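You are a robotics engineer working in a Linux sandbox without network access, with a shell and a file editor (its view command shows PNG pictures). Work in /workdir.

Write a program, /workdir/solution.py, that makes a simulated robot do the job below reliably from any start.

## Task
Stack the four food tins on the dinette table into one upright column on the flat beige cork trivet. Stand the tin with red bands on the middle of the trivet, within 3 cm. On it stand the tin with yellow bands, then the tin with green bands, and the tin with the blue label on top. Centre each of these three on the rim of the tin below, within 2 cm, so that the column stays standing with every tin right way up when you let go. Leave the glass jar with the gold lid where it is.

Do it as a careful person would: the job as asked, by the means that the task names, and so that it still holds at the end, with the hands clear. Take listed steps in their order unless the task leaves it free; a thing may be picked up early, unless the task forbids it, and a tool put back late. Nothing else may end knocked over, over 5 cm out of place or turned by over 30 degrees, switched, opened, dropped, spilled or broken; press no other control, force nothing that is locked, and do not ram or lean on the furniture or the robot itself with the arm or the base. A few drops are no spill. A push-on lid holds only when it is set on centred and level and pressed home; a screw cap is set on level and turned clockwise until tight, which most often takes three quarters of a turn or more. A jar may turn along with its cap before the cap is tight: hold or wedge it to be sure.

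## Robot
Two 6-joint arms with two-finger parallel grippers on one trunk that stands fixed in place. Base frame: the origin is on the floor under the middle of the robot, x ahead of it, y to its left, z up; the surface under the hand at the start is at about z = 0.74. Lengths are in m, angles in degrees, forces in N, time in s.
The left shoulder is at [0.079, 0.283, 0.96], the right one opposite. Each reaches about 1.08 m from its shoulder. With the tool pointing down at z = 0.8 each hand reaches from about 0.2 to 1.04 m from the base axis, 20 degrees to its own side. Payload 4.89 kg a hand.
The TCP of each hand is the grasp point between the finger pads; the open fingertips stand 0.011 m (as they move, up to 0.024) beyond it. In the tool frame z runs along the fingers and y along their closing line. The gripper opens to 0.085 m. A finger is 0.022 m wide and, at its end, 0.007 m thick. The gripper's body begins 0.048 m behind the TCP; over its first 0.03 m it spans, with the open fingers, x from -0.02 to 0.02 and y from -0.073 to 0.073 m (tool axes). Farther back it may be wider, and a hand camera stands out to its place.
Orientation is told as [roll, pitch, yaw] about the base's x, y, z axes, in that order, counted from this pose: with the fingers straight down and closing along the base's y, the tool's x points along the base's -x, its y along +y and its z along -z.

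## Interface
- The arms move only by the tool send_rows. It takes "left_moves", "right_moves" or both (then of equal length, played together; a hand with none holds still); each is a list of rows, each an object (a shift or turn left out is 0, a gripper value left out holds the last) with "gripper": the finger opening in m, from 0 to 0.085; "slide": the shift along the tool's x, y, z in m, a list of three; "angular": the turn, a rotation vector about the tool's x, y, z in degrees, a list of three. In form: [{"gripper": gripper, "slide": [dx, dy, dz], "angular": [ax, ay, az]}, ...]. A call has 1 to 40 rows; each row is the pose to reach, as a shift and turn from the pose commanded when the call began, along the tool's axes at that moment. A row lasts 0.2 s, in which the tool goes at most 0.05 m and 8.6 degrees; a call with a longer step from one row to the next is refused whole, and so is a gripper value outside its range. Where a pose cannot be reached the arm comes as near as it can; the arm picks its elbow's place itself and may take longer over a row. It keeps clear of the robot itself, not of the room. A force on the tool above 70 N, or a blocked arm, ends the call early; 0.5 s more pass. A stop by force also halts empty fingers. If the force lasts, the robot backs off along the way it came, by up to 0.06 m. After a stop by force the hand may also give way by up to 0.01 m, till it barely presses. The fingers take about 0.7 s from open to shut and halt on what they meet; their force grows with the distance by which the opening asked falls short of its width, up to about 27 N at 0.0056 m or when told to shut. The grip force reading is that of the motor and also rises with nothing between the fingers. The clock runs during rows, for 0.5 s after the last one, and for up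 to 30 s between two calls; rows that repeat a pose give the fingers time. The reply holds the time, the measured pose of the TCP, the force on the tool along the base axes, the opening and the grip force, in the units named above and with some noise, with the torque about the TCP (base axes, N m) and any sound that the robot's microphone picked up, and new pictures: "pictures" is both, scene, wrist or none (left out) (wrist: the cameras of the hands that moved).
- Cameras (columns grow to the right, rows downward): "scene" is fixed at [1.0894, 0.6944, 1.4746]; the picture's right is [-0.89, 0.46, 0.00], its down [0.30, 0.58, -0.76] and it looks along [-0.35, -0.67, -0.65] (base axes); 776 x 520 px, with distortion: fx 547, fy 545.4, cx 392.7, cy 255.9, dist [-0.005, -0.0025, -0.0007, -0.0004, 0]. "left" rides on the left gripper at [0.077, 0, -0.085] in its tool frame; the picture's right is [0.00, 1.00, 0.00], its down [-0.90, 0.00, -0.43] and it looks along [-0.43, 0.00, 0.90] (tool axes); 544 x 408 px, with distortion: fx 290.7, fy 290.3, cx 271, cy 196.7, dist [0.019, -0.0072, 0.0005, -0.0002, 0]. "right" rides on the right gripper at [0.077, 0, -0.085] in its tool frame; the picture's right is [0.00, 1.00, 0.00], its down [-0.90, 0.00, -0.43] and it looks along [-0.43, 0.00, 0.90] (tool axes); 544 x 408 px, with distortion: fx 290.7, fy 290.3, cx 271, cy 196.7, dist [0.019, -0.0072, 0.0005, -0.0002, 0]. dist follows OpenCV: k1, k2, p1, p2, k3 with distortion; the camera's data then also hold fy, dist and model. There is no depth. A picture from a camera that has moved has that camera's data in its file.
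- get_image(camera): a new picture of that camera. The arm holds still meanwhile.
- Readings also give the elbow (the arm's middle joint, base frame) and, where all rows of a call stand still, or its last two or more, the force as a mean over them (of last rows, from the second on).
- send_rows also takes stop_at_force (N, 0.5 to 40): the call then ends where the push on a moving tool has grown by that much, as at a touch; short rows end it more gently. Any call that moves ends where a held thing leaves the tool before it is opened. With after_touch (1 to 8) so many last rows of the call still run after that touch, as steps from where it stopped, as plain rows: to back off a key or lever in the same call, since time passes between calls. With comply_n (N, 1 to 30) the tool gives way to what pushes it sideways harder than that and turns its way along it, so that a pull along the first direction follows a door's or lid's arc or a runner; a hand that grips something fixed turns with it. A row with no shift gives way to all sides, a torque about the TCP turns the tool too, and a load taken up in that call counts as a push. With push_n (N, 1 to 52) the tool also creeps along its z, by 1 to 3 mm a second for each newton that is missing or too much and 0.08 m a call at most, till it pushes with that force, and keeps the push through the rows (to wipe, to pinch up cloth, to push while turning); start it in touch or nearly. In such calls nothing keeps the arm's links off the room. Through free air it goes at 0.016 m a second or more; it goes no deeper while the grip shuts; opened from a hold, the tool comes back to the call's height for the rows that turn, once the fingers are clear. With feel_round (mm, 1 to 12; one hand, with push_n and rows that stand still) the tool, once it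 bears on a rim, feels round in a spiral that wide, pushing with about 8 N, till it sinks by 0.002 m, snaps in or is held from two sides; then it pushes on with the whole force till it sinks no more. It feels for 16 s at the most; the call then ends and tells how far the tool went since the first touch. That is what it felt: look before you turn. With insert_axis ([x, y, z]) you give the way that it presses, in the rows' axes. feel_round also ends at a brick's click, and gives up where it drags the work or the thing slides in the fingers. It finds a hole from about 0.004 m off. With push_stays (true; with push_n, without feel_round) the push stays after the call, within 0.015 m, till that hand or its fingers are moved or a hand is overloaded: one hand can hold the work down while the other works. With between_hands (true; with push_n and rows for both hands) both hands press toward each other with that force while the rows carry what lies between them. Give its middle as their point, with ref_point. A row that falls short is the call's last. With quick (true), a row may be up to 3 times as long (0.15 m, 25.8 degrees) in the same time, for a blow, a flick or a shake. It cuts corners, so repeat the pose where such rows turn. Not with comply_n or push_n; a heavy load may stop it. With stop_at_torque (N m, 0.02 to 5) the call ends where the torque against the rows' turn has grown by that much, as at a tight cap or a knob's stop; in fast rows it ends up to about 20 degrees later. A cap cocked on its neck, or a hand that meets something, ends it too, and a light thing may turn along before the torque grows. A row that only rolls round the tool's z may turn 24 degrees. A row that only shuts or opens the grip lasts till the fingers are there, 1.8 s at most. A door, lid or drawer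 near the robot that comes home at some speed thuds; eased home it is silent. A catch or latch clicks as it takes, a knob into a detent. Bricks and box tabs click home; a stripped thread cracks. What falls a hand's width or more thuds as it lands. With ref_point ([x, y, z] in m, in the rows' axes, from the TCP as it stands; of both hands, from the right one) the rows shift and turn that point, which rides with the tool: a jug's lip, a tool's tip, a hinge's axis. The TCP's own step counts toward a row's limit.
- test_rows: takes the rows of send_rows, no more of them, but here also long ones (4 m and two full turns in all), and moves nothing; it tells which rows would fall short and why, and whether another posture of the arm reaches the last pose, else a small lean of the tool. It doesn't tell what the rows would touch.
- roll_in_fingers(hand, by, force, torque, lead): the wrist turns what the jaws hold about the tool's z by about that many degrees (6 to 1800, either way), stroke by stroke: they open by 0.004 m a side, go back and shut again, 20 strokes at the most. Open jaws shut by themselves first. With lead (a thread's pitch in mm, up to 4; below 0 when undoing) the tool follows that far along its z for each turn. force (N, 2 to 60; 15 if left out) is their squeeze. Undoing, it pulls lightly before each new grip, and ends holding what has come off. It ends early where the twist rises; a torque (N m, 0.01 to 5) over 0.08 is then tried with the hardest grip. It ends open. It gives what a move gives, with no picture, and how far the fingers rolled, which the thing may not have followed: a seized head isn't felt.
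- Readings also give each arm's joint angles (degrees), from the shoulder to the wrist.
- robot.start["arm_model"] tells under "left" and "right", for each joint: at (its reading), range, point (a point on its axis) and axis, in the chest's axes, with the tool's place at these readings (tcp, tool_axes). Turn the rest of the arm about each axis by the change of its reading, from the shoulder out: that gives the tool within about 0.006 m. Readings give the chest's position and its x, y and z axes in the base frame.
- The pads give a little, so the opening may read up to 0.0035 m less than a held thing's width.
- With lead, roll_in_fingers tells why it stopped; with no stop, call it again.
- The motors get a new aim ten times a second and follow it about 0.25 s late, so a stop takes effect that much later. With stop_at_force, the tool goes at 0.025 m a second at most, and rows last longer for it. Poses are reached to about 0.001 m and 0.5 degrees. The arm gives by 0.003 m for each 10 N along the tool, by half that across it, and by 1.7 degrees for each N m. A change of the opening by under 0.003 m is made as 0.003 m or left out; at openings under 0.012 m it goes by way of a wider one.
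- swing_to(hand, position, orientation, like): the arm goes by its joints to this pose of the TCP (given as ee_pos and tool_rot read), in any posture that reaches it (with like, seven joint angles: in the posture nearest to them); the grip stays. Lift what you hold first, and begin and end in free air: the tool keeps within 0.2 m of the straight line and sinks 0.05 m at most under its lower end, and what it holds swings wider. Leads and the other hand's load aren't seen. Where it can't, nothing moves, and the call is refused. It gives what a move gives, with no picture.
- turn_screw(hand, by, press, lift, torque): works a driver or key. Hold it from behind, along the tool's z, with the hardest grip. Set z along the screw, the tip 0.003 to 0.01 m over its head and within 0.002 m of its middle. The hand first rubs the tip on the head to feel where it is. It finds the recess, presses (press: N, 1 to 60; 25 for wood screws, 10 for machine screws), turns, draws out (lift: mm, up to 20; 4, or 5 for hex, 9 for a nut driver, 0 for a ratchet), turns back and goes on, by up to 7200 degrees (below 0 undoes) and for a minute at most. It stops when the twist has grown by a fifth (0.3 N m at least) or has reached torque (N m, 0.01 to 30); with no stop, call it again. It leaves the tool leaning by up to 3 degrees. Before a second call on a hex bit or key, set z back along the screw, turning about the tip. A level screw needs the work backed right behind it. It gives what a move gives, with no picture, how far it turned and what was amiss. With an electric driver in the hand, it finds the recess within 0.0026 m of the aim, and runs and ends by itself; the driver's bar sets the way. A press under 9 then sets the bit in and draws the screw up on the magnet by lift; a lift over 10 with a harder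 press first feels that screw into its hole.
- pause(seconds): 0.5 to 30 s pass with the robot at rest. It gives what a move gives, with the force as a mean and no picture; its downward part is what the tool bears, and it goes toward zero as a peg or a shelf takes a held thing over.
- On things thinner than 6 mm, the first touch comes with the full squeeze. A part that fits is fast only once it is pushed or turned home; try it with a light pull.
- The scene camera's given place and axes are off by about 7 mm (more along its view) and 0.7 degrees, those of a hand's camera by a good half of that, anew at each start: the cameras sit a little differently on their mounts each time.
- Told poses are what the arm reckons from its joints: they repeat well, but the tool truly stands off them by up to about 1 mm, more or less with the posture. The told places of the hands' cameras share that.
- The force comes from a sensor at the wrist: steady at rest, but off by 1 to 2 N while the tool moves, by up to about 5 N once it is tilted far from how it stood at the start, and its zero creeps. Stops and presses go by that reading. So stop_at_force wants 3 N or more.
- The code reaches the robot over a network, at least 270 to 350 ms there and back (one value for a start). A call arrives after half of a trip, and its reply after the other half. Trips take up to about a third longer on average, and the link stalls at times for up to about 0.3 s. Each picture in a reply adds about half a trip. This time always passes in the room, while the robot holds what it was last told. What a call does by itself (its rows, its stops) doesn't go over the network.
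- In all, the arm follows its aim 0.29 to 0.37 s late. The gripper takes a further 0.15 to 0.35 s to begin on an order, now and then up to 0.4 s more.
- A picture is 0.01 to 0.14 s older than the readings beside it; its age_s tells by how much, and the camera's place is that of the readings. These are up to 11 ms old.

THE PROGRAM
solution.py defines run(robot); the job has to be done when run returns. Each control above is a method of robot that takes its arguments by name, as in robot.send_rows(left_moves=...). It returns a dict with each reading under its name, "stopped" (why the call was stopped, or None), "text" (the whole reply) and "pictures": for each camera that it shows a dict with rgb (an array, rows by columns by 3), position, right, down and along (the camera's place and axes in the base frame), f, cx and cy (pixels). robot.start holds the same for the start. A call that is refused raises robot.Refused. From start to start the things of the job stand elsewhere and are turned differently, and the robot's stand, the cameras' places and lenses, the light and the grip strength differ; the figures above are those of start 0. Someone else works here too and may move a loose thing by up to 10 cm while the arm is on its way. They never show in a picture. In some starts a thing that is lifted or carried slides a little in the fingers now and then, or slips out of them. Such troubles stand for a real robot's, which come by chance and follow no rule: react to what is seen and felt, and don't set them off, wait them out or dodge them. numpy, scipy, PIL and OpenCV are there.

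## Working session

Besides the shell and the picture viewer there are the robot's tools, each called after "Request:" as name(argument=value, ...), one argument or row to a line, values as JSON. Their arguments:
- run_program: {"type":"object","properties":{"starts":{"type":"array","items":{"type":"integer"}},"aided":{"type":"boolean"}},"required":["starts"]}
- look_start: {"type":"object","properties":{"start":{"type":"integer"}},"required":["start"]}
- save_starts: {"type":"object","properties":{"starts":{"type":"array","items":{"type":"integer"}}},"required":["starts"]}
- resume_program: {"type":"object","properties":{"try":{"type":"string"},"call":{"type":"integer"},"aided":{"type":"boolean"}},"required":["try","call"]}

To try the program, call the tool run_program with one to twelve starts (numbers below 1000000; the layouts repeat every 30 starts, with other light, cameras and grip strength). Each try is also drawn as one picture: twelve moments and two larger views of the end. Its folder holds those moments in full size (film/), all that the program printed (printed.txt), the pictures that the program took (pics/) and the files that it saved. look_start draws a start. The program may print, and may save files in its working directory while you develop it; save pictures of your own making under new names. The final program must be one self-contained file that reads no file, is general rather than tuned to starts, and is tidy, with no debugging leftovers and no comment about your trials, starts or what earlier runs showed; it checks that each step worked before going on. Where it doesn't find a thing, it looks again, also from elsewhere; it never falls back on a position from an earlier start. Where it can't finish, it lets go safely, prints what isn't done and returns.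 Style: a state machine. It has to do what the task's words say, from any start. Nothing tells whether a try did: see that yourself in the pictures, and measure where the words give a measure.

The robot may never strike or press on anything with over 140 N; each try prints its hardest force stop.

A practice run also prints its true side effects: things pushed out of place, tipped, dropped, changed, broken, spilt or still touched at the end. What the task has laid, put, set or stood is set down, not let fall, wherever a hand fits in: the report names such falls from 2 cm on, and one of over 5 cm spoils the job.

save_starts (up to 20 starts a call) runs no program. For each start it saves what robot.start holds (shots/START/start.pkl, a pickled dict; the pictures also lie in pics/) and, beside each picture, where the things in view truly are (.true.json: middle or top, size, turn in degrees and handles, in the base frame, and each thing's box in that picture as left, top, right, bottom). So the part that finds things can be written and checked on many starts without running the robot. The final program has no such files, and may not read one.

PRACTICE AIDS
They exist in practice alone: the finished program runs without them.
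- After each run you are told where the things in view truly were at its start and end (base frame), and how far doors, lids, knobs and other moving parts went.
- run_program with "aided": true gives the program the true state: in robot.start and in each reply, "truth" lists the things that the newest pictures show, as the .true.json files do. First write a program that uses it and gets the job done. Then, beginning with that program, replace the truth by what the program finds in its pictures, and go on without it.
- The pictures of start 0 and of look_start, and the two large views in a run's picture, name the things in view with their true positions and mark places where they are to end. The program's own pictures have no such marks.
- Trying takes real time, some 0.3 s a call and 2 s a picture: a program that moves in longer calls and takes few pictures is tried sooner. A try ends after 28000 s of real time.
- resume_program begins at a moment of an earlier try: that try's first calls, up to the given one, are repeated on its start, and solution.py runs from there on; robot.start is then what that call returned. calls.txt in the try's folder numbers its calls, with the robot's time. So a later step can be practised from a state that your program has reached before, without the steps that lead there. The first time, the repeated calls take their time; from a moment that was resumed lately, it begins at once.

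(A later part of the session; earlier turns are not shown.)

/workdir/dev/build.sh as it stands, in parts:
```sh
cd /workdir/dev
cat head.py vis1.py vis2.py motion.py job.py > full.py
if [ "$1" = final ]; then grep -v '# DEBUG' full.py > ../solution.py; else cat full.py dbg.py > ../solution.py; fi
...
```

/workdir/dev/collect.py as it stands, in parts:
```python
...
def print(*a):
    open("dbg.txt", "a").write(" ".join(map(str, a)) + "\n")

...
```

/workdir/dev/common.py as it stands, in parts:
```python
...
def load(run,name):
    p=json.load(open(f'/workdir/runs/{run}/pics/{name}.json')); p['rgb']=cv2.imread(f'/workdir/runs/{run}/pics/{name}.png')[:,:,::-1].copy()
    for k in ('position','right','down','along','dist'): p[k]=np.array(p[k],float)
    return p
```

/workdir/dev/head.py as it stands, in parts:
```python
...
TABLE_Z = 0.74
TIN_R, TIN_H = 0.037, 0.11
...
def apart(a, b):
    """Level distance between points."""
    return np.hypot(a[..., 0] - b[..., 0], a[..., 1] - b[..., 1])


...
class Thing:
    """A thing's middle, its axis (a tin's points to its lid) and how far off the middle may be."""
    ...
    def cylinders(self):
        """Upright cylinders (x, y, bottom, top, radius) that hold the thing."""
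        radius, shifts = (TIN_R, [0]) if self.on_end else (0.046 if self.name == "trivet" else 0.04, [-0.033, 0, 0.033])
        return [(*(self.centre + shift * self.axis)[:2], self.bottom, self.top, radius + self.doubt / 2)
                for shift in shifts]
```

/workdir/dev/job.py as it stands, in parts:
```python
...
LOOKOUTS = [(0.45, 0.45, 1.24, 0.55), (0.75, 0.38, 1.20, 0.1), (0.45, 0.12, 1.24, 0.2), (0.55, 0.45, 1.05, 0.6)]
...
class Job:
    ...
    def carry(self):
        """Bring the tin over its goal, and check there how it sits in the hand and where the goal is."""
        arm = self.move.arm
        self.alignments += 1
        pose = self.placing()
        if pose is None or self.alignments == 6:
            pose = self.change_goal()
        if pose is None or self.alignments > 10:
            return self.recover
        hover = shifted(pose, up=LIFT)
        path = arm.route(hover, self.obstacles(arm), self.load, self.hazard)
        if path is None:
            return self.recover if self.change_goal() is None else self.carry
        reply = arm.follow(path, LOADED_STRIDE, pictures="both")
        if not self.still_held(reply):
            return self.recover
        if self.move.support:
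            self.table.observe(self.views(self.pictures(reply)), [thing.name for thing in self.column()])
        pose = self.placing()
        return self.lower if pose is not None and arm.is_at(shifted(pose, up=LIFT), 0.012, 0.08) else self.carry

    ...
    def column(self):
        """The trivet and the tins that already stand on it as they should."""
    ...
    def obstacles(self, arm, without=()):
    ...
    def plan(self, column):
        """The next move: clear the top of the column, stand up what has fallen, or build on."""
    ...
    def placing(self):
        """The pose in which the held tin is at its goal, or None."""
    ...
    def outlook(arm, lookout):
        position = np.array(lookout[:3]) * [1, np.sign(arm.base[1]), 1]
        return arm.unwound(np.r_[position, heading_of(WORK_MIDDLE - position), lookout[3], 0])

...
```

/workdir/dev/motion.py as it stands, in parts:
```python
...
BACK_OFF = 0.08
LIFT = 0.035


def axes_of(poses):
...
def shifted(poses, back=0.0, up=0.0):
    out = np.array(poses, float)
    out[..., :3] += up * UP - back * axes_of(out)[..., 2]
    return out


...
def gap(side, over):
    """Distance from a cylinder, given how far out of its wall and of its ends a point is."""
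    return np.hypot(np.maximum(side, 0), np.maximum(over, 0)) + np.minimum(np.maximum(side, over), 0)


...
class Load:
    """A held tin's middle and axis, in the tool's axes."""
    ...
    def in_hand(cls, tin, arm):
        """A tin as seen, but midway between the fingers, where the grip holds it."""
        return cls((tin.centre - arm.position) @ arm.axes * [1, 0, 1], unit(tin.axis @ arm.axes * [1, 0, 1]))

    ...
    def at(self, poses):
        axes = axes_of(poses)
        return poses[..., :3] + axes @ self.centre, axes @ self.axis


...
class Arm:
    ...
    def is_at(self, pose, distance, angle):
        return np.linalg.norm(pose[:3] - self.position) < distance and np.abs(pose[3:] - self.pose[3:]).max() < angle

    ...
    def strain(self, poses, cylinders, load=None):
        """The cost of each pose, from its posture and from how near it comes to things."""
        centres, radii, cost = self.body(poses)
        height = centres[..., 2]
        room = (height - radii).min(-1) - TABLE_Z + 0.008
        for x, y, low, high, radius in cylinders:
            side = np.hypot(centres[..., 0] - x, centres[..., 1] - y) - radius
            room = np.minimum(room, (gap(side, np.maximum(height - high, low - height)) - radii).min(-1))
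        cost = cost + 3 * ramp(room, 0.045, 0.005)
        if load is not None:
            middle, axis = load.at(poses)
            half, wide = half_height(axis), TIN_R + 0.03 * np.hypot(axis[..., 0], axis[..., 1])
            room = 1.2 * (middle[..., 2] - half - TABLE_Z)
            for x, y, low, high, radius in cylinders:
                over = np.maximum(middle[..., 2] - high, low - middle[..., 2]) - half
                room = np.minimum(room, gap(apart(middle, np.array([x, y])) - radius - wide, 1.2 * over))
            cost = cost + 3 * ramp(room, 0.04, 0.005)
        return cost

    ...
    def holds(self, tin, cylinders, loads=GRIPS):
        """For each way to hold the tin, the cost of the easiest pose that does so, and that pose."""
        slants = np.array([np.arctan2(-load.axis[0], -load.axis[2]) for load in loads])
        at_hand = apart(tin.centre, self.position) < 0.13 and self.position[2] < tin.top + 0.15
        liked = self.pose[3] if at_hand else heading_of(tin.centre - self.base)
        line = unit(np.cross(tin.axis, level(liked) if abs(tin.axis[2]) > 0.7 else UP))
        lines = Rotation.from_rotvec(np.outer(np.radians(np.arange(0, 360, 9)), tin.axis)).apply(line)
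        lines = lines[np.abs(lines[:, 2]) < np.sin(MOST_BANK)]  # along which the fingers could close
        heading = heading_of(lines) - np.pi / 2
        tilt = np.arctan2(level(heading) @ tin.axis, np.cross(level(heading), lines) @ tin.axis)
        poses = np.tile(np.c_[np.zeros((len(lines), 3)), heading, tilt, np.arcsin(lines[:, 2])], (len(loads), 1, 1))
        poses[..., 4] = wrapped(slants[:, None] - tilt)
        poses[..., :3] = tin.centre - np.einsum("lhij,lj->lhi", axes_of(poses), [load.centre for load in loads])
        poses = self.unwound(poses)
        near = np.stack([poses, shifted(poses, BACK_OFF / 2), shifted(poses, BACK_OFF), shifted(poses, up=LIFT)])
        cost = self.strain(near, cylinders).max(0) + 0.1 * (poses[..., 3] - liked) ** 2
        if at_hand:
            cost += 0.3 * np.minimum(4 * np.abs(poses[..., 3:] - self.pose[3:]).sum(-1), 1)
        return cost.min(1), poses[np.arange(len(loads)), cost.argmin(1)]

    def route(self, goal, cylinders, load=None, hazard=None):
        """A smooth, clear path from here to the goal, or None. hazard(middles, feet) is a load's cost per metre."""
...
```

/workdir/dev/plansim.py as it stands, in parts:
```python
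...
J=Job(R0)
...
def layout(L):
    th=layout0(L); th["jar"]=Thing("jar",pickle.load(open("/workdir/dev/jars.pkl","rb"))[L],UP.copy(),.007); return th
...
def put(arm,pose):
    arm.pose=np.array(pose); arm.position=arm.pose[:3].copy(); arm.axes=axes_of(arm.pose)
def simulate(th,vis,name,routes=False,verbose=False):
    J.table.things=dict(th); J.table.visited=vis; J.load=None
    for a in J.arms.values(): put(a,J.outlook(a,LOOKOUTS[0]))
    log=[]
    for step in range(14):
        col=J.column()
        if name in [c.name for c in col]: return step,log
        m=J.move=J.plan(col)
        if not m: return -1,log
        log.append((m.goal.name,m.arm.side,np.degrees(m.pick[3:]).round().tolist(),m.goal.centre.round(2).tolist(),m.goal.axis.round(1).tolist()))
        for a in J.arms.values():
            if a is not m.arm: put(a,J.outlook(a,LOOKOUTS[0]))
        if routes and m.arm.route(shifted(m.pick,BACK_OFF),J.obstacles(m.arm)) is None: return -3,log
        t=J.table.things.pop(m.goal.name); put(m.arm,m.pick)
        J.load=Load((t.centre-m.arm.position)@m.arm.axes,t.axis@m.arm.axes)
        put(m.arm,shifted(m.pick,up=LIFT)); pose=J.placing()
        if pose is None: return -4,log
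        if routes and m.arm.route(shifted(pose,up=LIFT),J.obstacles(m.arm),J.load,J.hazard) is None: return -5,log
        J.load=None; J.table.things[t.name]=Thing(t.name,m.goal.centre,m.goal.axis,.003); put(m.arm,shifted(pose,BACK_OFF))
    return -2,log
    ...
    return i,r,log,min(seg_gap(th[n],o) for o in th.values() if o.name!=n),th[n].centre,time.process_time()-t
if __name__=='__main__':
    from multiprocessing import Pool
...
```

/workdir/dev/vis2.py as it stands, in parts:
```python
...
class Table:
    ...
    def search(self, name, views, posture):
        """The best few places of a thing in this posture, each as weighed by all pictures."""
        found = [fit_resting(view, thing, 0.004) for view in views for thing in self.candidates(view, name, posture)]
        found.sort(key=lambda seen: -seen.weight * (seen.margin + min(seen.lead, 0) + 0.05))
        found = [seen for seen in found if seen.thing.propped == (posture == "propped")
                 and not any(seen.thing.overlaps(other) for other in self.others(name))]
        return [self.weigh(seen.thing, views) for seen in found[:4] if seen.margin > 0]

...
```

View /workdir/dev/a.png

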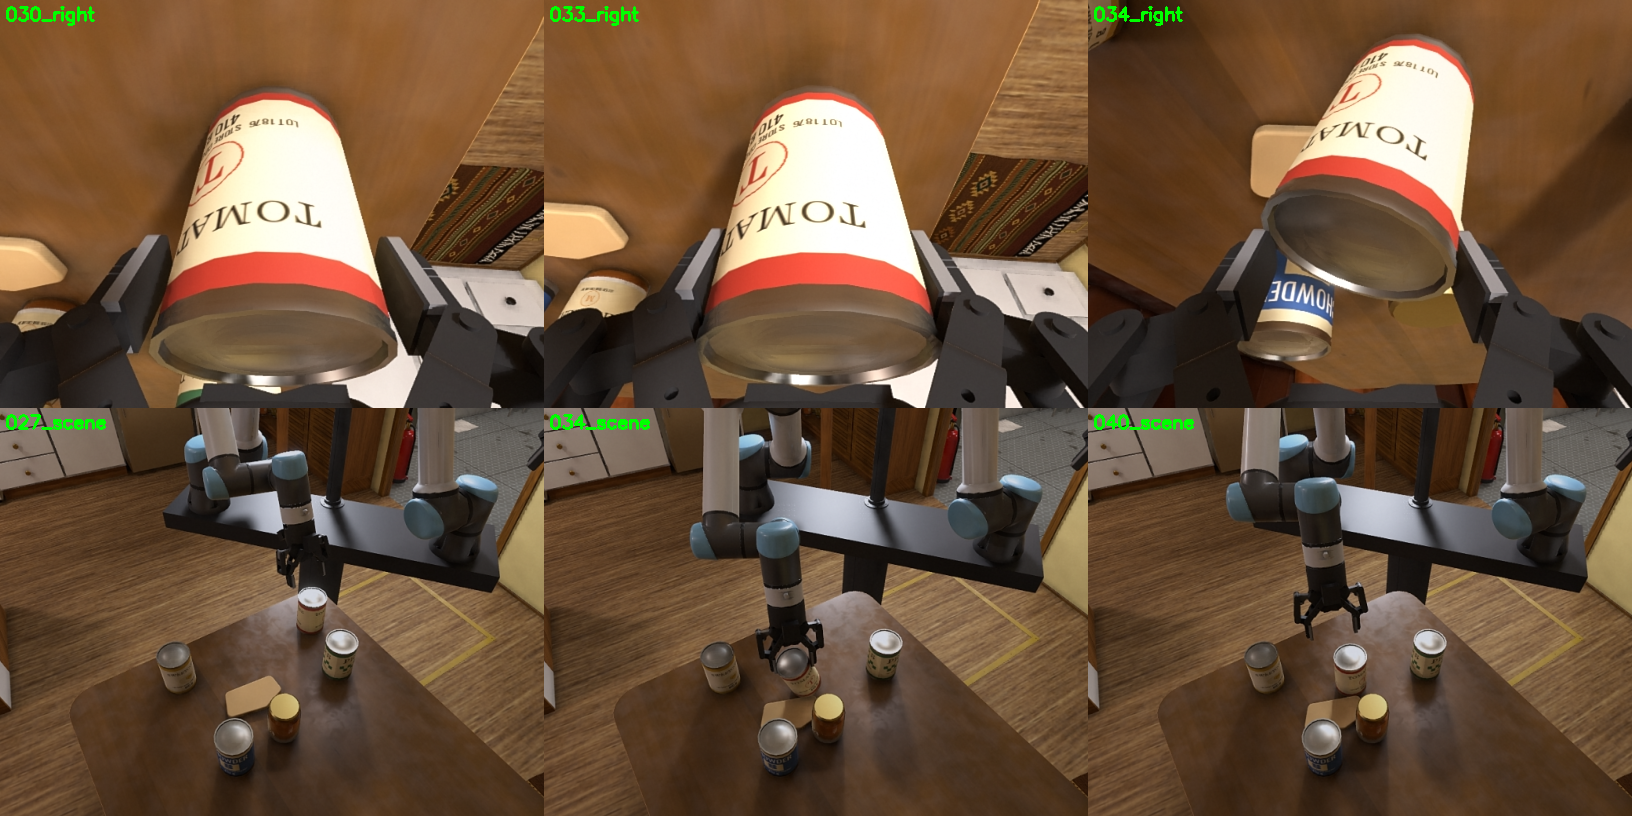

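```bash
cd /workdir/runs; python3 - <<'E'
import glob,re,numpy as np
n={'lift':0,'carry':0}
for f in sorted(glob.glob('01[1-6]*/dbg.txt')):
    L=open(f).read().splitlines(); name=None
    for i,l in enumerate(L):
        if l.startswith('grasp'): name=l.split()[1]
        if l.startswith('[lift'): n['lift']+=1
        if l.startswith('[carry'): n['carry']+=1
        m=re.match(r'\s+held (\S+) \[(.*)\] (\S+) w (\S+)',l)
        st=next((x[1:].split()[0] if x[0]=='[' else 'lower' for x in L[i+1:] if x.startswith(('[','lower'))),'?')
        if m:
            d=np.array(m[2].split(),float)
            if np.linalg.norm(d)>7 or abs(float(m[3]))>5 or float(m[1])<.5: print(f[:12],name,st,m[1],d,m[3],m[4])
        elif l.startswith('lost'):
            nx=next(x for x in L[i+1:] if x.startswith('  obs')); t=re.search(name[:2]+r'=(\S+?)(\[.*?\])?~',nx)
            print(f[:12],name,st,'LOST',re.search(r'row \d+',l) and re.search(r'row \d+',l)[0], 'lying' if t and t[2] else 'up' if t else '?')
print(n)
E
```

```text
011_start62/ green carry LOST row 9 lying
011_start62/ green lift 0.81 [-5.9  0.   7.5] -18.6 0.0736
011_start65/ green carry LOST row 9 up
011_start65/ blue lift 0.73 [10.3  0.  23.6] -2.5 0.0727
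011_start65/ blue carry 0.82 [-0.5 -0.   8.2] 2.6 0.0727
011_start68/ red carry LOST row 8 up
011_start68/ yellow carry LOST row 7 up
011_start69/ yellow carry LOST row 8 lying
011_start69/ yellow lift 0.66 [-15.9   0.   12.2] 1.4 0.0655
011_start69/ yellow carry 0.82 [-18.7  -0.    8.2] -17.9 0.0641
011_start69/ yellow carry LOST row 5 up
011_start79/ green lift 0.67 [  8.8   0.  -38.4] -42.1 0.0728
011_start79/ green carry 0.25 [-3.3  0.  -6.9] 7.1 0.0713
011_start79/ green lower 0.58 [ -5.7  -0.  -17. ] -7.0 0.0719
011_start79/ green lower 0.61 [ -0.3   0.  -12.1] -2.9 0.0704
011_start79/ green carry 0.48 [-4.4  0.  30.9] -6.0 0.0704
012_start79/ yellow lift 0.73 [ 8.8  0.  28.1] 0.9 0.0704
012_start79/ blue carry LOST row 5 up
012_start81/ yellow carry LOST row 6 up
012_start85/ yellow lift 0.75 [13.7  0.  31.8] 0.2 0.0728
013_start91/ red lift 0.79 [ 9.7 -0.  29.9] 0.4 0.0732
013_start91/ red carry LOST row 6 up
013_start91/ yellow carry LOST row 6 lying
013_start91/ yellow carry LOST row 12 up
013_start91/ yellow carry LOST row 6 up
013_start95/ red carry LOST row 9 ?
014_start95/ red lift 0.59 [13.6 -0.  26.6] 2.2 0.0716
015_start103 red lift 0.83 [10.5  0.  28.2] 0.3 0.0729
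015_start103 yellow carry LOST row 6 up
015_start103 yellow carry LOST row 5 up
015_start103 yellow lift 0.75 [11.6  0.  30.7] -1.2 0.0708
015_start103 blue carry LOST row 8 lying
015_start103 blue carry 0.86 [-0.4 -0.   1.3] -9.1 0.0705
015_start103 blue carry LOST row 16 lying
015_start103 blue carry LOST row 7 lying
015_start104 blue lift 0.87 [24.2 -0.  19.9] 0.7 0.0708
015_start114 yellow lift 0.71 [10.6  0.  19.6] -2.1 0.0728
015_start114 yellow carry LOST row 7 up
015_start114 blue carry LOST row 16 lying
015_start114 blue carry 0.82 [-3.9  0.   3.3] -19.5 0.074
016_start122 red lift 0.80 [12.9 -0.  30.5] 0.6 0.0727
016_start122 red carry 0.38 [ 13.6  -0.  -23.2] 39.3 0.0739
016_start122 green carry LOST row 7 up
016_start124 yellow carry LOST row 5 up
016_start124 green carry LOST row 6 up
016_start125 blue lift 0.89 [25.9  0.  18.7] 1.2 0.0716
{'lift': 287, 'carry': 284}
```

```bash
cd /workdir/dev; mkdir -p v3 && cp head.py vis1.py vis2.py motion.py job.py full.py v3/ && python3 - <<'E'
def sub(f,a,b,n=1):
    s=open(f).read(); assert s.count(a)==n,(f,a,s.count(a)); open(f,'w').write(s.replace(a,b))
sub('motion.py','''LIFT = 0.035
''','''LIFT = 0.035
HOVER = 0.05  # from this high a tin clears what is below it even if it has slid down to the fingertips
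''')
sub('motion.py','''                over = np.maximum(middle[..., 2] - high, low - middle[..., 2]) - half
''','''                over = np.maximum(middle[..., 2] - high - 0.4 * HOVER, low - middle[..., 2]) - half
''')
sub('motion.py','shifted(poses, up=LIFT)])','shifted(poses, up=HOVER)])')
sub('job.py','''        hover = shifted(pose, up=LIFT)
        path = arm.route(hover, self.obstacles(arm), self.load, self.hazard)
''','''        height = HOVER if self.move.support else LIFT
        path = arm.route(shifted(pose, up=height), self.obstacles(arm), self.load, self.hazard)
''')
sub('job.py','arm.is_at(shifted(pose, up=LIFT), 0.012, 0.08)','arm.is_at(shifted(pose, up=height), 0.012, 0.08)')
sub('plansim.py','m.arm.route(shifted(pose,up=LIFT)','m.arm.route(shifted(pose,up=globals().get("HOVER",LIFT) if m.support else LIFT)')
E
sh build.sh
cat > ps4.py <<'E'
# whole plain job on all layouts: moves needed, and the least clearance of a tin that hangs 38 mm lower
from plansim import *
def one(L):
    th=layout(L); J.table.things=dict(th); J.table.visited=[t.centre for t in th.values()]; J.load=None
    for a in J.arms.values(): put(a,J.outlook(a,LOOKOUTS[0]))
    worst=[]; low=[]
    for step in range(12):
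        col=J.column()
        if len(col)==5: return L,step,np.round(np.array(worst)*1e3).astype(int).tolist(),np.round(np.array(low)*1e3).astype(int).tolist()
        m=J.move=J.plan(col)
        if not m: return L,-1,0,0
        for a in J.arms.values():
            if a is not m.arm: put(a,J.outlook(a,LOOKOUTS[0]))
        t=J.table.things.pop(m.goal.name); put(m.arm,m.pick)
        J.load=Load.in_hand(t,m.arm); put(m.arm,shifted(m.pick,up=LIFT)); pose=J.placing()
        if pose is None: return L,-4,0,0
        path=m.arm.route(shifted(pose,up=globals().get("HOVER",LIFT) if m.support else LIFT),J.obstacles(m.arm),J.load,J.hazard)
        if path is None: return L,-5,0,0
        mid=J.load.at(path)[0]; w=1
        for o in J.table.things.values():
            for x,y,lo,hi,r in o.cylinders():
                w=min(w,gap(apart(mid,np.array([x,y]))-r-TIN_R,np.maximum(mid[:,2]-.055-.038,TABLE_Z)-hi).min())
        worst.append(w); low.append((mid[:,2].min()-.055-TABLE_Z))
        J.load=None; J.table.things[t.name]=Thing(t.name,m.goal.centre,m.goal.axis,.003); put(m.arm,shifted(pose,BACK_OFF))
if __name__=='__main__':
    from multiprocessing import Pool
    R=Pool(2).map(one,range(30),1)
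    print([r[1] for r in R]); w=np.concatenate([r[2] for r in R if r[1]>0]); print('clear',np.percentile(w,[0,5,25,50,75]),'low',np.percentile(np.concatenate([r[3] for r in R if r[1]>0]),[0,5,50]))
E
SRC=/workdir/dev/v3/full.py python3 ps4.py; python3 ps4.py; ROUTES=1 python3 plansim.py 120 | cut -c1-200
```

```text
1345 ../solution.py
[5, 4, 4, 4, 4, 4, 4, 4, 4, 4, 4, 4, 4, 4, 4, 4, 4, 4, 4, 4, 4, 4, 4, 4, 4, 4, 4, 4, 4, 4]
clear [-17. -11.  -9.  -7.  -6.] low [33. 35. 35.]
[5, 4, 4, 4, 4, 4, 4, 4, 4, 4, 4, 4, 4, 4, 4, 4, 4, 4, 4, 4, 4, 4, 4, 4, 4, 4, 4, 4, 4, 4]
clear [ 4.  6. 10. 12. 12.] low [30. 34. 35.]
[(-1, 2), (2, 68), (3, 47), (4, 1), (6, 1), (9, 1)] cpu 3.4 27.1
26 -1 gap 0.029 [0.99 0.14] []
91 -1 gap 0.015 [0.97 0.07] []
```

Request:
run_program(
  starts=[127,128,129,130,131,132,133,134,135,136,137,138],
)

```text
start 127: the program ran to its end; ended at 229 s after 80 calls; force stops 0; side effects: none; picture: runs/017_start127/film.png
truly, at the start (base frame, m): tomatoes tin middle [0.628, -0.102, 0.795], turned 163.0 degrees; cork trivet middle [0.537, 0.034, 0.746], turned -154.0 degrees; sweetcorn tin middle [0.941, -0.268, 0.795], turned -61.0 degrees; pears tin middle [0.725, 0.162, 0.795], turned -32.0 degrees; chowder tin middle [0.934, -0.048, 0.795], turned 28.0 degrees
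truly, at the end (base frame, m): tomatoes tin middle [0.539, 0.034, 0.807], turned 168.0 degrees; cork trivet middle [0.537, 0.034, 0.746], turned -154.0 degrees; sweetcorn tin middle [0.54, 0.033, 0.917], turned -28.0 degrees; pears tin middle [0.539, 0.032, 1.027], turned -96.0 degrees; chowder tin middle [0.539, 0.032, 1.137], turned 45.0 degrees
lost 0.0218 stopped in row 6 (right hand): the held thing left the tool; the commanded pose is now the measured one
Done: the four tins stand in one column on the trivet. Off centre: red 4 mm, yellow 1 mm, green 1 mm, blue 0 mm.

start 128: the program ran to its end; ended at 205 s after 64 calls; force stops 0; side effects: none; picture: runs/017_start128/film.png
truly, at the start (base frame, m): tomatoes tin middle [0.643, -0.146, 0.795], turned 79.0 degrees; cork trivet middle [0.595, 0.002, 0.746], turned -165.0 degrees; sweetcorn tin middle [0.968, -0.282, 0.795], turned 60.0 degrees; pears tin middle [0.757, 0.057, 0.795], turned 82.0 degrees; chowder tin middle [0.87, -0.078, 0.795], turned -5.0 degrees
truly, at the end (base frame, m): tomatoes tin middle [0.596, 0.002, 0.807], turned 84.0 degrees; cork trivet middle [0.595, 0.002, 0.746], turned -165.0 degrees; sweetcorn tin middle [0.595, 0.001, 0.917], turned 89.0 degrees; pears tin middle [0.595, -0.001, 1.027], turned 63.0 degrees; chowder tin middle [0.595, -0.001, 1.137], turned 11.0 degrees
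Done: the four tins stand in one column on the trivet. Off centre: red 1 mm, yellow 1 mm, green 2 mm, blue 1 mm.

start 129: the program ran to its end; ended at 191 s after 62 calls; force stops 0; side effects: none; picture: runs/017_start129/film.png
truly, at the start (base frame, m): tomatoes tin middle [0.487, -0.055, 0.795], turned 174.0 degrees; cork trivet middle [0.716, -0.227, 0.746], turned -66.0 degrees; sweetcorn tin middle [0.815, -0.392, 0.795], turned -67.0 degrees; pears tin middle [0.619, 0.041, 0.795], turned 83.0 degrees; chowder tin middle [0.856, -0.289, 0.795], turned 147.0 degrees; marmalade jar middle [0.828, -0.013, 0.79], turned -45.0 degrees
truly, at the end (base frame, m): tomatoes tin middle [0.715, -0.224, 0.807], turned 177.0 degrees; cork trivet middle [0.716, -0.227, 0.746], turned -66.0 degrees; sweetcorn tin middle [0.716, -0.225, 0.917], turned -98.0 degrees; pears tin middle [0.716, -0.224, 1.027], turned 60.0 degrees; chowder tin middle [0.717, -0.224, 1.137], turned 82.0 degrees
Done: the four tins stand in one column on the trivet. Off centre: red 2 mm, yellow 0 mm, green 1 mm, blue 0 mm.

start 130: the program ran to its end; ended at 213 s after 76 calls; force stops 0; side effects: none; picture: runs/017_start130/film.png
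truly, at the start (base frame, m): tomatoes tin middle [0.431, 0.127, 0.795], turned -33.0 degrees; cork trivet middle [0.585, 0.085, 0.746], turned -2.0 degrees; sweetcorn tin middle [0.767, -0.062, 0.795], turned -27.0 degrees; pears tin middle [0.66, 0.322, 0.795], turned 151.0 degrees; chowder tin middle [0.85, 0.156, 0.795], turned 172.0 degrees; marmalade jar middle [0.788, 0.273, 0.79], turned -45.0 degrees
truly, at the end (base frame, m): tomatoes tin middle [0.581, 0.086, 0.807], turned -46.0 degrees; cork trivet middle [0.585, 0.085, 0.746], turned -2.0 degrees; sweetcorn tin middle [0.581, 0.086, 0.917], turned -10.0 degrees; pears tin middle [0.581, 0.086, 1.027], turned 128.0 degrees; chowder tin middle [0.583, 0.085, 1.137], turned 69.0 degrees
Done: the four tins stand in one column on the trivet. Off centre: red 2 mm, yellow 1 mm, green 1 mm, blue 1 mm.

start 131: the program ran to its end; ended at 272 s after 84 calls; force stops 0; side effects: none; picture: runs/017_start131/film.png
truly, at the start (base frame, m): tomatoes tin middle [0.659, 0.037, 0.795], turned -89.0 degrees; cork trivet middle [0.568, -0.095, 0.746], turned 64.0 degrees; sweetcorn tin middle [0.759, -0.125, 0.795], turned -61.0 degrees; pears tin middle [0.671, 0.228, 0.795], turned -73.0 degrees; chowder tin middle [0.956, -0.028, 0.795], turned -7.0 degrees; marmalade jar middle [0.842, 0.148, 0.79], turned -45.0 degrees
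truly, at the end (base frame, m): tomatoes tin middle [0.564, -0.095, 0.807], turned -103.0 degrees; cork trivet middle [0.568, -0.095, 0.746], turned 64.0 degrees; sweetcorn tin middle [0.564, -0.096, 0.917], turned -68.0 degrees; pears tin middle [0.563, -0.096, 1.027], turned -118.0 degrees; chowder tin middle [0.564, -0.094, 1.137], turned -2.0 degrees
lost 0.014 stopped in row 9 (left hand): the held thing left the tool; the commanded pose is now the measured one
Done: the four tins stand in one column on the trivet. Off centre: red 2 mm, yellow 2 mm, green 1 mm, blue 0 mm.

start 132: the program ran to its end; ended at 556 s after 187 calls; force stops 0; side effects: none; picture: runs/017_start132/film.png
truly, at the start (base frame, m): tomatoes tin middle [0.574, -0.064, 0.795], turned -33.0 degrees; cork trivet middle [0.836, 0.012, 0.746], turned -82.0 degrees; sweetcorn tin middle [1.001, -0.172, 0.795], turned 28.0 degrees; pears tin middle [0.644, 0.211, 0.795], turned 85.0 degrees; chowder tin middle [0.979, 0.096, 0.795], turned 80.0 degrees
truly, at the end (base frame, m): tomatoes tin middle [0.845, 0.025, 0.807], turned -3.0 degrees; cork trivet middle [0.837, 0.013, 0.746], turned -82.0 degrees; sweetcorn tin middle [0.845, 0.023, 0.917], turned 150.0 degrees; pears tin middle [0.843, 0.022, 1.027], turned 62.0 degrees; chowder tin middle [0.843, 0.02, 1.137], turned 82.0 degrees
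lost 0.0424 stopped in row 8 (right hand): the held thing left the tool; the commanded pose is now the measured one
lost 0.0 stopped in row 7 (right hand): the held thing left the tool; the commanded pose is now the measured one
lost 0.042 stopped in row 10 (right hand): the held thing left the tool; the commanded pose is now the measured one
lost 0.0596 stopped in row 11 (right hand): the held thing left the tool; the commanded pose is now the measured one
lost 0.0 stopped in row 7 (right hand): the held thing left the tool; the commanded pose is now the measured one
Done: the four tins stand in one column on the trivet. Off centre: red 12 mm, yellow 2 mm, green 1 mm, blue 0 mm.

start 133: the program ran to its end; ended at 198 s after 69 calls; force stops 0; side effects: none; picture: runs/017_start133/film.png
truly, at the start (base frame, m): tomatoes tin middle [0.61, 0.033, 0.795], turned -27.0 degrees; cork trivet middle [0.723, -0.108, 0.746], turned -82.0 degrees; sweetcorn tin middle [0.882, -0.165, 0.795], turned 38.0 degrees; pears tin middle [0.639, 0.247, 0.795], turned -109.0 degrees; chowder tin middle [0.984, 0.069, 0.795], turned 127.0 degrees; marmalade jar middle [0.836, 0.136, 0.79], turned -45.0 degrees
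truly, at the end (base frame, m): tomatoes tin middle [0.724, -0.106, 0.807], turned -32.0 degrees; cork trivet middle [0.723, -0.108, 0.746], turned -82.0 degrees; sweetcorn tin middle [0.725, -0.105, 0.917], turned 26.0 degrees; pears tin middle [0.725, -0.104, 1.027], turned -133.0 degrees; chowder tin middle [0.725, -0.104, 1.137], turned 70.0 degrees
Done: the four tins stand in one column on the trivet. Off centre: red 1 mm, yellow 1 mm, green 1 mm, blue 4 mm.

start 134: the program ran to its end; ended at 201 s after 68 calls; force stops 0; side effects: none; picture: runs/017_start134/film.png
truly, at the start (base frame, m): tomatoes tin middle [0.62, 0.189, 0.795], turned 86.0 degrees; cork trivet middle [0.691, -0.038, 0.746], turned -13.0 degrees; sweetcorn tin middle [0.77, -0.151, 0.795], turned -40.0 degrees; pears tin middle [0.753, 0.223, 0.795], turned -64.0 degrees; chowder tin middle [1.057, -0.054, 0.795], turned 12.0 degrees
truly, at the end (base frame, m): tomatoes tin middle [0.69, -0.036, 0.807], turned 72.0 degrees; cork trivet middle [0.691, -0.038, 0.746], turned -13.0 degrees; sweetcorn tin middle [0.69, -0.037, 0.917], turned -66.0 degrees; pears tin middle [0.69, -0.037, 1.027], turned -78.0 degrees; chowder tin middle [0.69, -0.035, 1.137], turned 22.0 degrees
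Done: the four tins stand in one column on the trivet. Off centre: red 3 mm, yellow 2 mm, green 1 mm, blue 0 mm.

start 135: the program ran to its end; ended at 189 s after 66 calls; force stops 0; side effects: none; picture: runs/017_start135/film.png
truly, at the start (base frame, m): tomatoes tin middle [0.457, 0.062, 0.795], turned 95.0 degrees; cork trivet middle [0.67, -0.142, 0.746], turned 115.0 degrees; sweetcorn tin middle [0.793, -0.223, 0.795], turned -112.0 degrees; pears tin middle [0.669, 0.079, 0.795], turned -31.0 degrees; chowder tin middle [0.767, -0.037, 0.795], turned -58.0 degrees
truly, at the end (base frame, m): tomatoes tin middle [0.668, -0.145, 0.807], turned 68.0 degrees; cork trivet middle [0.67, -0.142, 0.746], turned 115.0 degrees; sweetcorn tin middle [0.669, -0.144, 0.917], turned -102.0 degrees; pears tin middle [0.671, -0.145, 1.027], turned 18.0 degrees; chowder tin middle [0.671, -0.146, 1.137], turned -31.0 degrees
Done: the four tins stand in one column on the trivet. Off centre: red 1 mm, yellow 1 mm, green 1 mm, blue 0 mm.

start 136: the program ran to its end; ended at 376 s after 125 calls; force stops 0; side effects: none; picture: runs/017_start136/film.png
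truly, at the start (base frame, m): tomatoes tin middle [0.711, -0.111, 0.795], turned -44.0 degrees; cork trivet middle [0.953, 0.053, 0.746], turned 111.0 degrees; sweetcorn tin middle [0.969, -0.246, 0.795], turned -76.0 degrees; pears tin middle [0.799, 0.156, 0.795], turned -70.0 degrees; chowder tin middle [1.077, -0.126, 0.795], turned -159.0 degrees
truly, at the end (base frame, m): tomatoes tin middle [0.951, 0.05, 0.807], turned -18.0 degrees; cork trivet middle [0.953, 0.053, 0.746], turned 111.0 degrees; sweetcorn tin middle [0.952, 0.05, 0.917], turned -55.0 degrees; pears tin middle [0.951, 0.051, 1.027], turned -69.0 degrees; chowder tin middle [0.951, 0.05, 1.137], turned -148.0 degrees
lost 0.0155 stopped in row 13 (right hand): the held thing left the tool; the commanded pose is now the measured one
lost 0.0 stopped in row 8 (right hand): the held thing left the tool; the commanded pose is now the measured one
Done: the four tins stand in one column on the trivet. Off centre: red 1 mm, yellow 0 mm, green 0 mm, blue 1 mm.

start 137: the program ran to its end; ended at 195 s after 67 calls; force stops 0; side effects: none; picture: runs/017_start137/film.png
truly, at the start (base frame, m): tomatoes tin middle [0.614, -0.088, 0.795], turned -94.0 degrees; cork trivet middle [0.718, -0.018, 0.746], turned -45.0 degrees; sweetcorn tin middle [0.774, -0.15, 0.795], turned -144.0 degrees; pears tin middle [0.795, 0.062, 0.795], turned 123.0 degrees; chowder tin middle [0.931, -0.015, 0.795], turned -86.0 degrees
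truly, at the end (base frame, m): tomatoes tin middle [0.715, -0.017, 0.807], turned -104.0 degrees; cork trivet middle [0.718, -0.018, 0.746], turned -45.0 degrees; sweetcorn tin middle [0.715, -0.017, 0.917], turned -160.0 degrees; pears tin middle [0.715, -0.017, 1.027], turned 123.0 degrees; chowder tin middle [0.716, -0.016, 1.137], turned -115.0 degrees
Done: the four tins stand in one column on the trivet. Off centre: red 1 mm, yellow 1 mm, green 1 mm, blue 1 mm.

start 138: the program ran to its end; ended at 196 s after 63 calls; force stops 0; side effects: none; picture: runs/017_start138/film.png
truly, at the start (base frame, m): tomatoes tin middle [0.525, 0.062, 0.795], turned -110.0 degrees; cork trivet middle [0.764, -0.12, 0.746], turned -14.0 degrees; sweetcorn tin middle [0.949, -0.157, 0.795], turned -151.0 degrees; pears tin middle [0.744, 0.184, 0.795], turned 74.0 degrees; chowder tin middle [0.893, 0.094, 0.795], turned -152.0 degrees
truly, at the end (base frame, m): tomatoes tin middle [0.761, -0.117, 0.807], turned -110.0 degrees; cork trivet middle [0.764, -0.12, 0.746], turned -14.0 degrees; sweetcorn tin middle [0.761, -0.117, 0.917], turned -143.0 degrees; pears tin middle [0.761, -0.116, 1.027], turned 74.0 degrees; chowder tin middle [0.76, -0.118, 1.137], turned 147.0 degrees
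Done: the four tins stand in one column on the trivet. Off centre: red 1 mm, yellow 0 mm, green 0 mm, blue 1 mm.
```

```bash
cd /workdir/runs; grep -v '^\[\(approach\|lift\|carry\)' 017_start132/dbg.txt | sed 's/ja=[^ ]* //; s/stopped in \(row [0-9]*\).*/\1/; s/~[0-9]*\/[0-9a-z]*//g; s/{.*//' | grep -v '^lower\|^grasp' | awk '/^   held/{ if ($2>0.6) next} 1' | cut -c1-150 | head -90
```

```text
  obs1 re=573,-66,795 ye=999,-174,795 gr=643,211,795 bl=976,95,795 tr=831,9,746 
[begin 20.5s] 
[choose 0.1s] red left [-43.  20.   0.] -> trivet
  obs2 re=573,-64,795 ye=999,-174,795 gr=643,211,795 bl=976,95,795 tr=831,9,746 
[choose 0.1s] red left [-43.  20.   0.] -> trivet
  obs3 tr=835,14,746 
  obs4 re=836,14,807 ye=999,-174,795 gr=643,211,795 bl=978,95,795 tr=835,14,746 
[choose 0.1s] yellow right [15. 30.  0.] -> red
  obs5 re=836,14,807 ye=1000,-172,795 gr=643,211,795 bl=978,95,795 tr=835,14,746 
[choose 0.1s] yellow right [15. 30.  0.] -> red
lost 0.0424 row 8
[recover 0.0s] 
  obs6 re=836,14,807 ye=979,-27,776[0.19 0.98 0.  ] gr=643,211,795 bl=977,93,795 tr=835,14,746 
[choose 1.4s] yellow right [-101.  -45.    0.] -> ye=670,-20,776[ 0.71 -0.71  0.  ]~0
  obs7 re=836,14,807 ye=980,-26,776[0.21 0.98 0.  ] gr=643,211,795 bl=977,93,795 tr=839,13,746 
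[choose 1.2s] yellow right [-102.  -45.    0.] -> ye=690,-60,776[-0.71  0.71  0.  ]~0
lost 0.0 row 7
[recover 0.0s] 
  obs8 re=833,16,807 ye=979,-114,776[0.21 0.98 0.  ] gr=643,211,795 bl=977,95,795 tr=839,13,746 
[choose 1.1s] yellow right [-102.  -45.    0.] -> ye=690,-60,776[-0.71  0.71  0.  ]~0
  obs9 re=833,16,807 ye=980,-114,776[0.22 0.98 0.  ] gr=643,211,795 bl=977,95,795 tr=839,13,746 
[choose 1.1s] yellow right [-102.  -45.    0.] -> ye=690,-60,776[-0.71  0.71  0.  ]~0
  obs10 re=833,16,807 ye=690,-60,776[-0.71  0.7   0.  ] gr=643,211,795 bl=977,95,795 tr=839,13,746 
[choose 1.0s] yellow right [135. -52.  -0.] -> ye=670,40,795~0
  obs11 re=833,16,807 ye=692,-61,776[-0.71  0.7   0.  ] gr=643,211,795 bl=977,95,795 tr=839,13,746 
[choose 1.2s] yellow right [136. -52.  -0.] -> ye=690,-60,795~0
  obs12 re=833,16,807 ye=690,-59,795 gr=643,211,795 bl=977,95,795 tr=839,13,746 
[choose 0.1s] yellow right [126.  38.   0.] -> red
lost 0.042 row 10
[recover 0.0s] 
  obs13 re=833,15,807 ye=709,-62,795 gr=643,211,795 bl=977,95,795 tr=839,13,746 
[choose 0.1s] yellow right [72. 38.  0.] -> red
  obs14 re=833,15,807 ye=708,-63,795 gr=643,211,795 bl=977,95,795 tr=839,13,746 
[choose 0.1s] yellow right [72. 38.  0.] -> red
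lost 0.0596 row 11
[recover 0.0s] 
  obs15 re=844,23,807 ye=844,-93,776[0.99 0.11 0.  ] gr=643,211,795 bl=977,95,795 tr=839,13,746 
[choose 1.2s] yellow right [ 6.  0. 18.] -> ye=690,-60,776[ 0.71 -0.71  0.  ]~0
  obs16 re=844,23,807 ye=845,-93,776[0.99 0.13 0.  ] gr=643,211,795 bl=977,95,795 tr=839,13,746 
[choose 1.0s] yellow right [ 8.  0. 18.] -> ye=690,-60,776[ 0.71 -0.71  0.  ]~0
  obs17 re=844,23,807 ye=681,-68,776[ 0.7  -0.71  0.  ] gr=643,211,795 bl=977,95,795 tr=839,13,746 
[choose 1.2s] yellow right [-46. -52.  -0.] -> ye=670,-60,795~0
  obs18 re=844,23,807 ye=679,-67,776[ 0.71 -0.7   0.  ] gr=643,211,795 bl=977,95,795 tr=839,13,746 
[choose 1.4s] yellow right [-45. -52.  -0.] -> ye=630,0,795~0
  obs19 re=844,23,807 ye=630,0,795 gr=643,211,795 bl=977,95,795 tr=839,13,746 
[choose 0.1s] yellow right [-44.  38.   0.] -> red
[recover 0.0s] 
  obs20 re=844,23,807 ye=629,-1,795 gr=643,211,795 bl=977,95,795 tr=839,13,746 
[choose 0.1s] yellow right [-44.  38.   0.] -> red
  obs21 re=844,23,807 ye=629,-1,795 gr=643,211,795 bl=977,95,795 tr=839,13,746 
[choose 0.1s] yellow right [-44.  38.   0.] -> red
  obs22 re=844,23,807 tr=839,13,746 
  obs23 re=844,24,807 ye=844,23,917 gr=643,211,795 bl=977,95,795 tr=839,13,746 
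[choose 0.1s] green right [47. 38.  0.] -> yellow
  obs24 re=844,24,807 ye=844,23,917 gr=644,211,795 bl=977,95,795 tr=839,13,746 
[choose 0.1s] green right [47. 38.  0.] -> yellow
lost 0.0 row 7
[recover 0.0s] 
  obs25 re=844,24,807 ye=844,23,917 gr=659,194,795 bl=977,95,795 tr=839,13,746 
[choose 0.1s] green right [46. 20.  0.] -> yellow
  obs26 re=844,24,807 ye=844,23,917 gr=659,192,795 bl=977,95,795 tr=839,13,746 
[choose 0.1s] green right [46. 20.  0.] -> yellow
  obs27 re=844,24,807 ye=842,22,917 tr=839,13,746 
  obs28 re=843,24,807 ye=842,22,917 gr=842,21,1027 bl=977,95,795 tr=839,13,746 
[choose 0.1s] blue left [-29.  30.   0.] -> green
  obs29 re=843,24,807 ye=842,22,917 gr=842,21,1027 bl=979,97,795 tr=839,13,746 
[choose 0.1s] blue left [-29.  30.   0.] -> green
  obs30 re=843,24,807 ye=842,22,917 gr=842,21,1027 tr=839,13,746 
  obs31 re=843,24,807 ye=842,22,917 gr=842,21,1027 bl=841,21,1137 tr=839,13,746 
[choose 0.0s] blue left [-29.  30.   0.] -> green
[finish 0.3s] 
  obs32 re=843,24,807 ye=842,22,917 gr=842,21,1027 bl=841,21,1137 tr=839,13,746 
[choose 0.0s] blue left [-29.  30.   0.] -> green
Done: the four tins stand in one column on the trivet. Off centre: red 12 mm, yellow 2 mm, green 1 mm, blue 0 mm.
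[finish 0.0s] 
```

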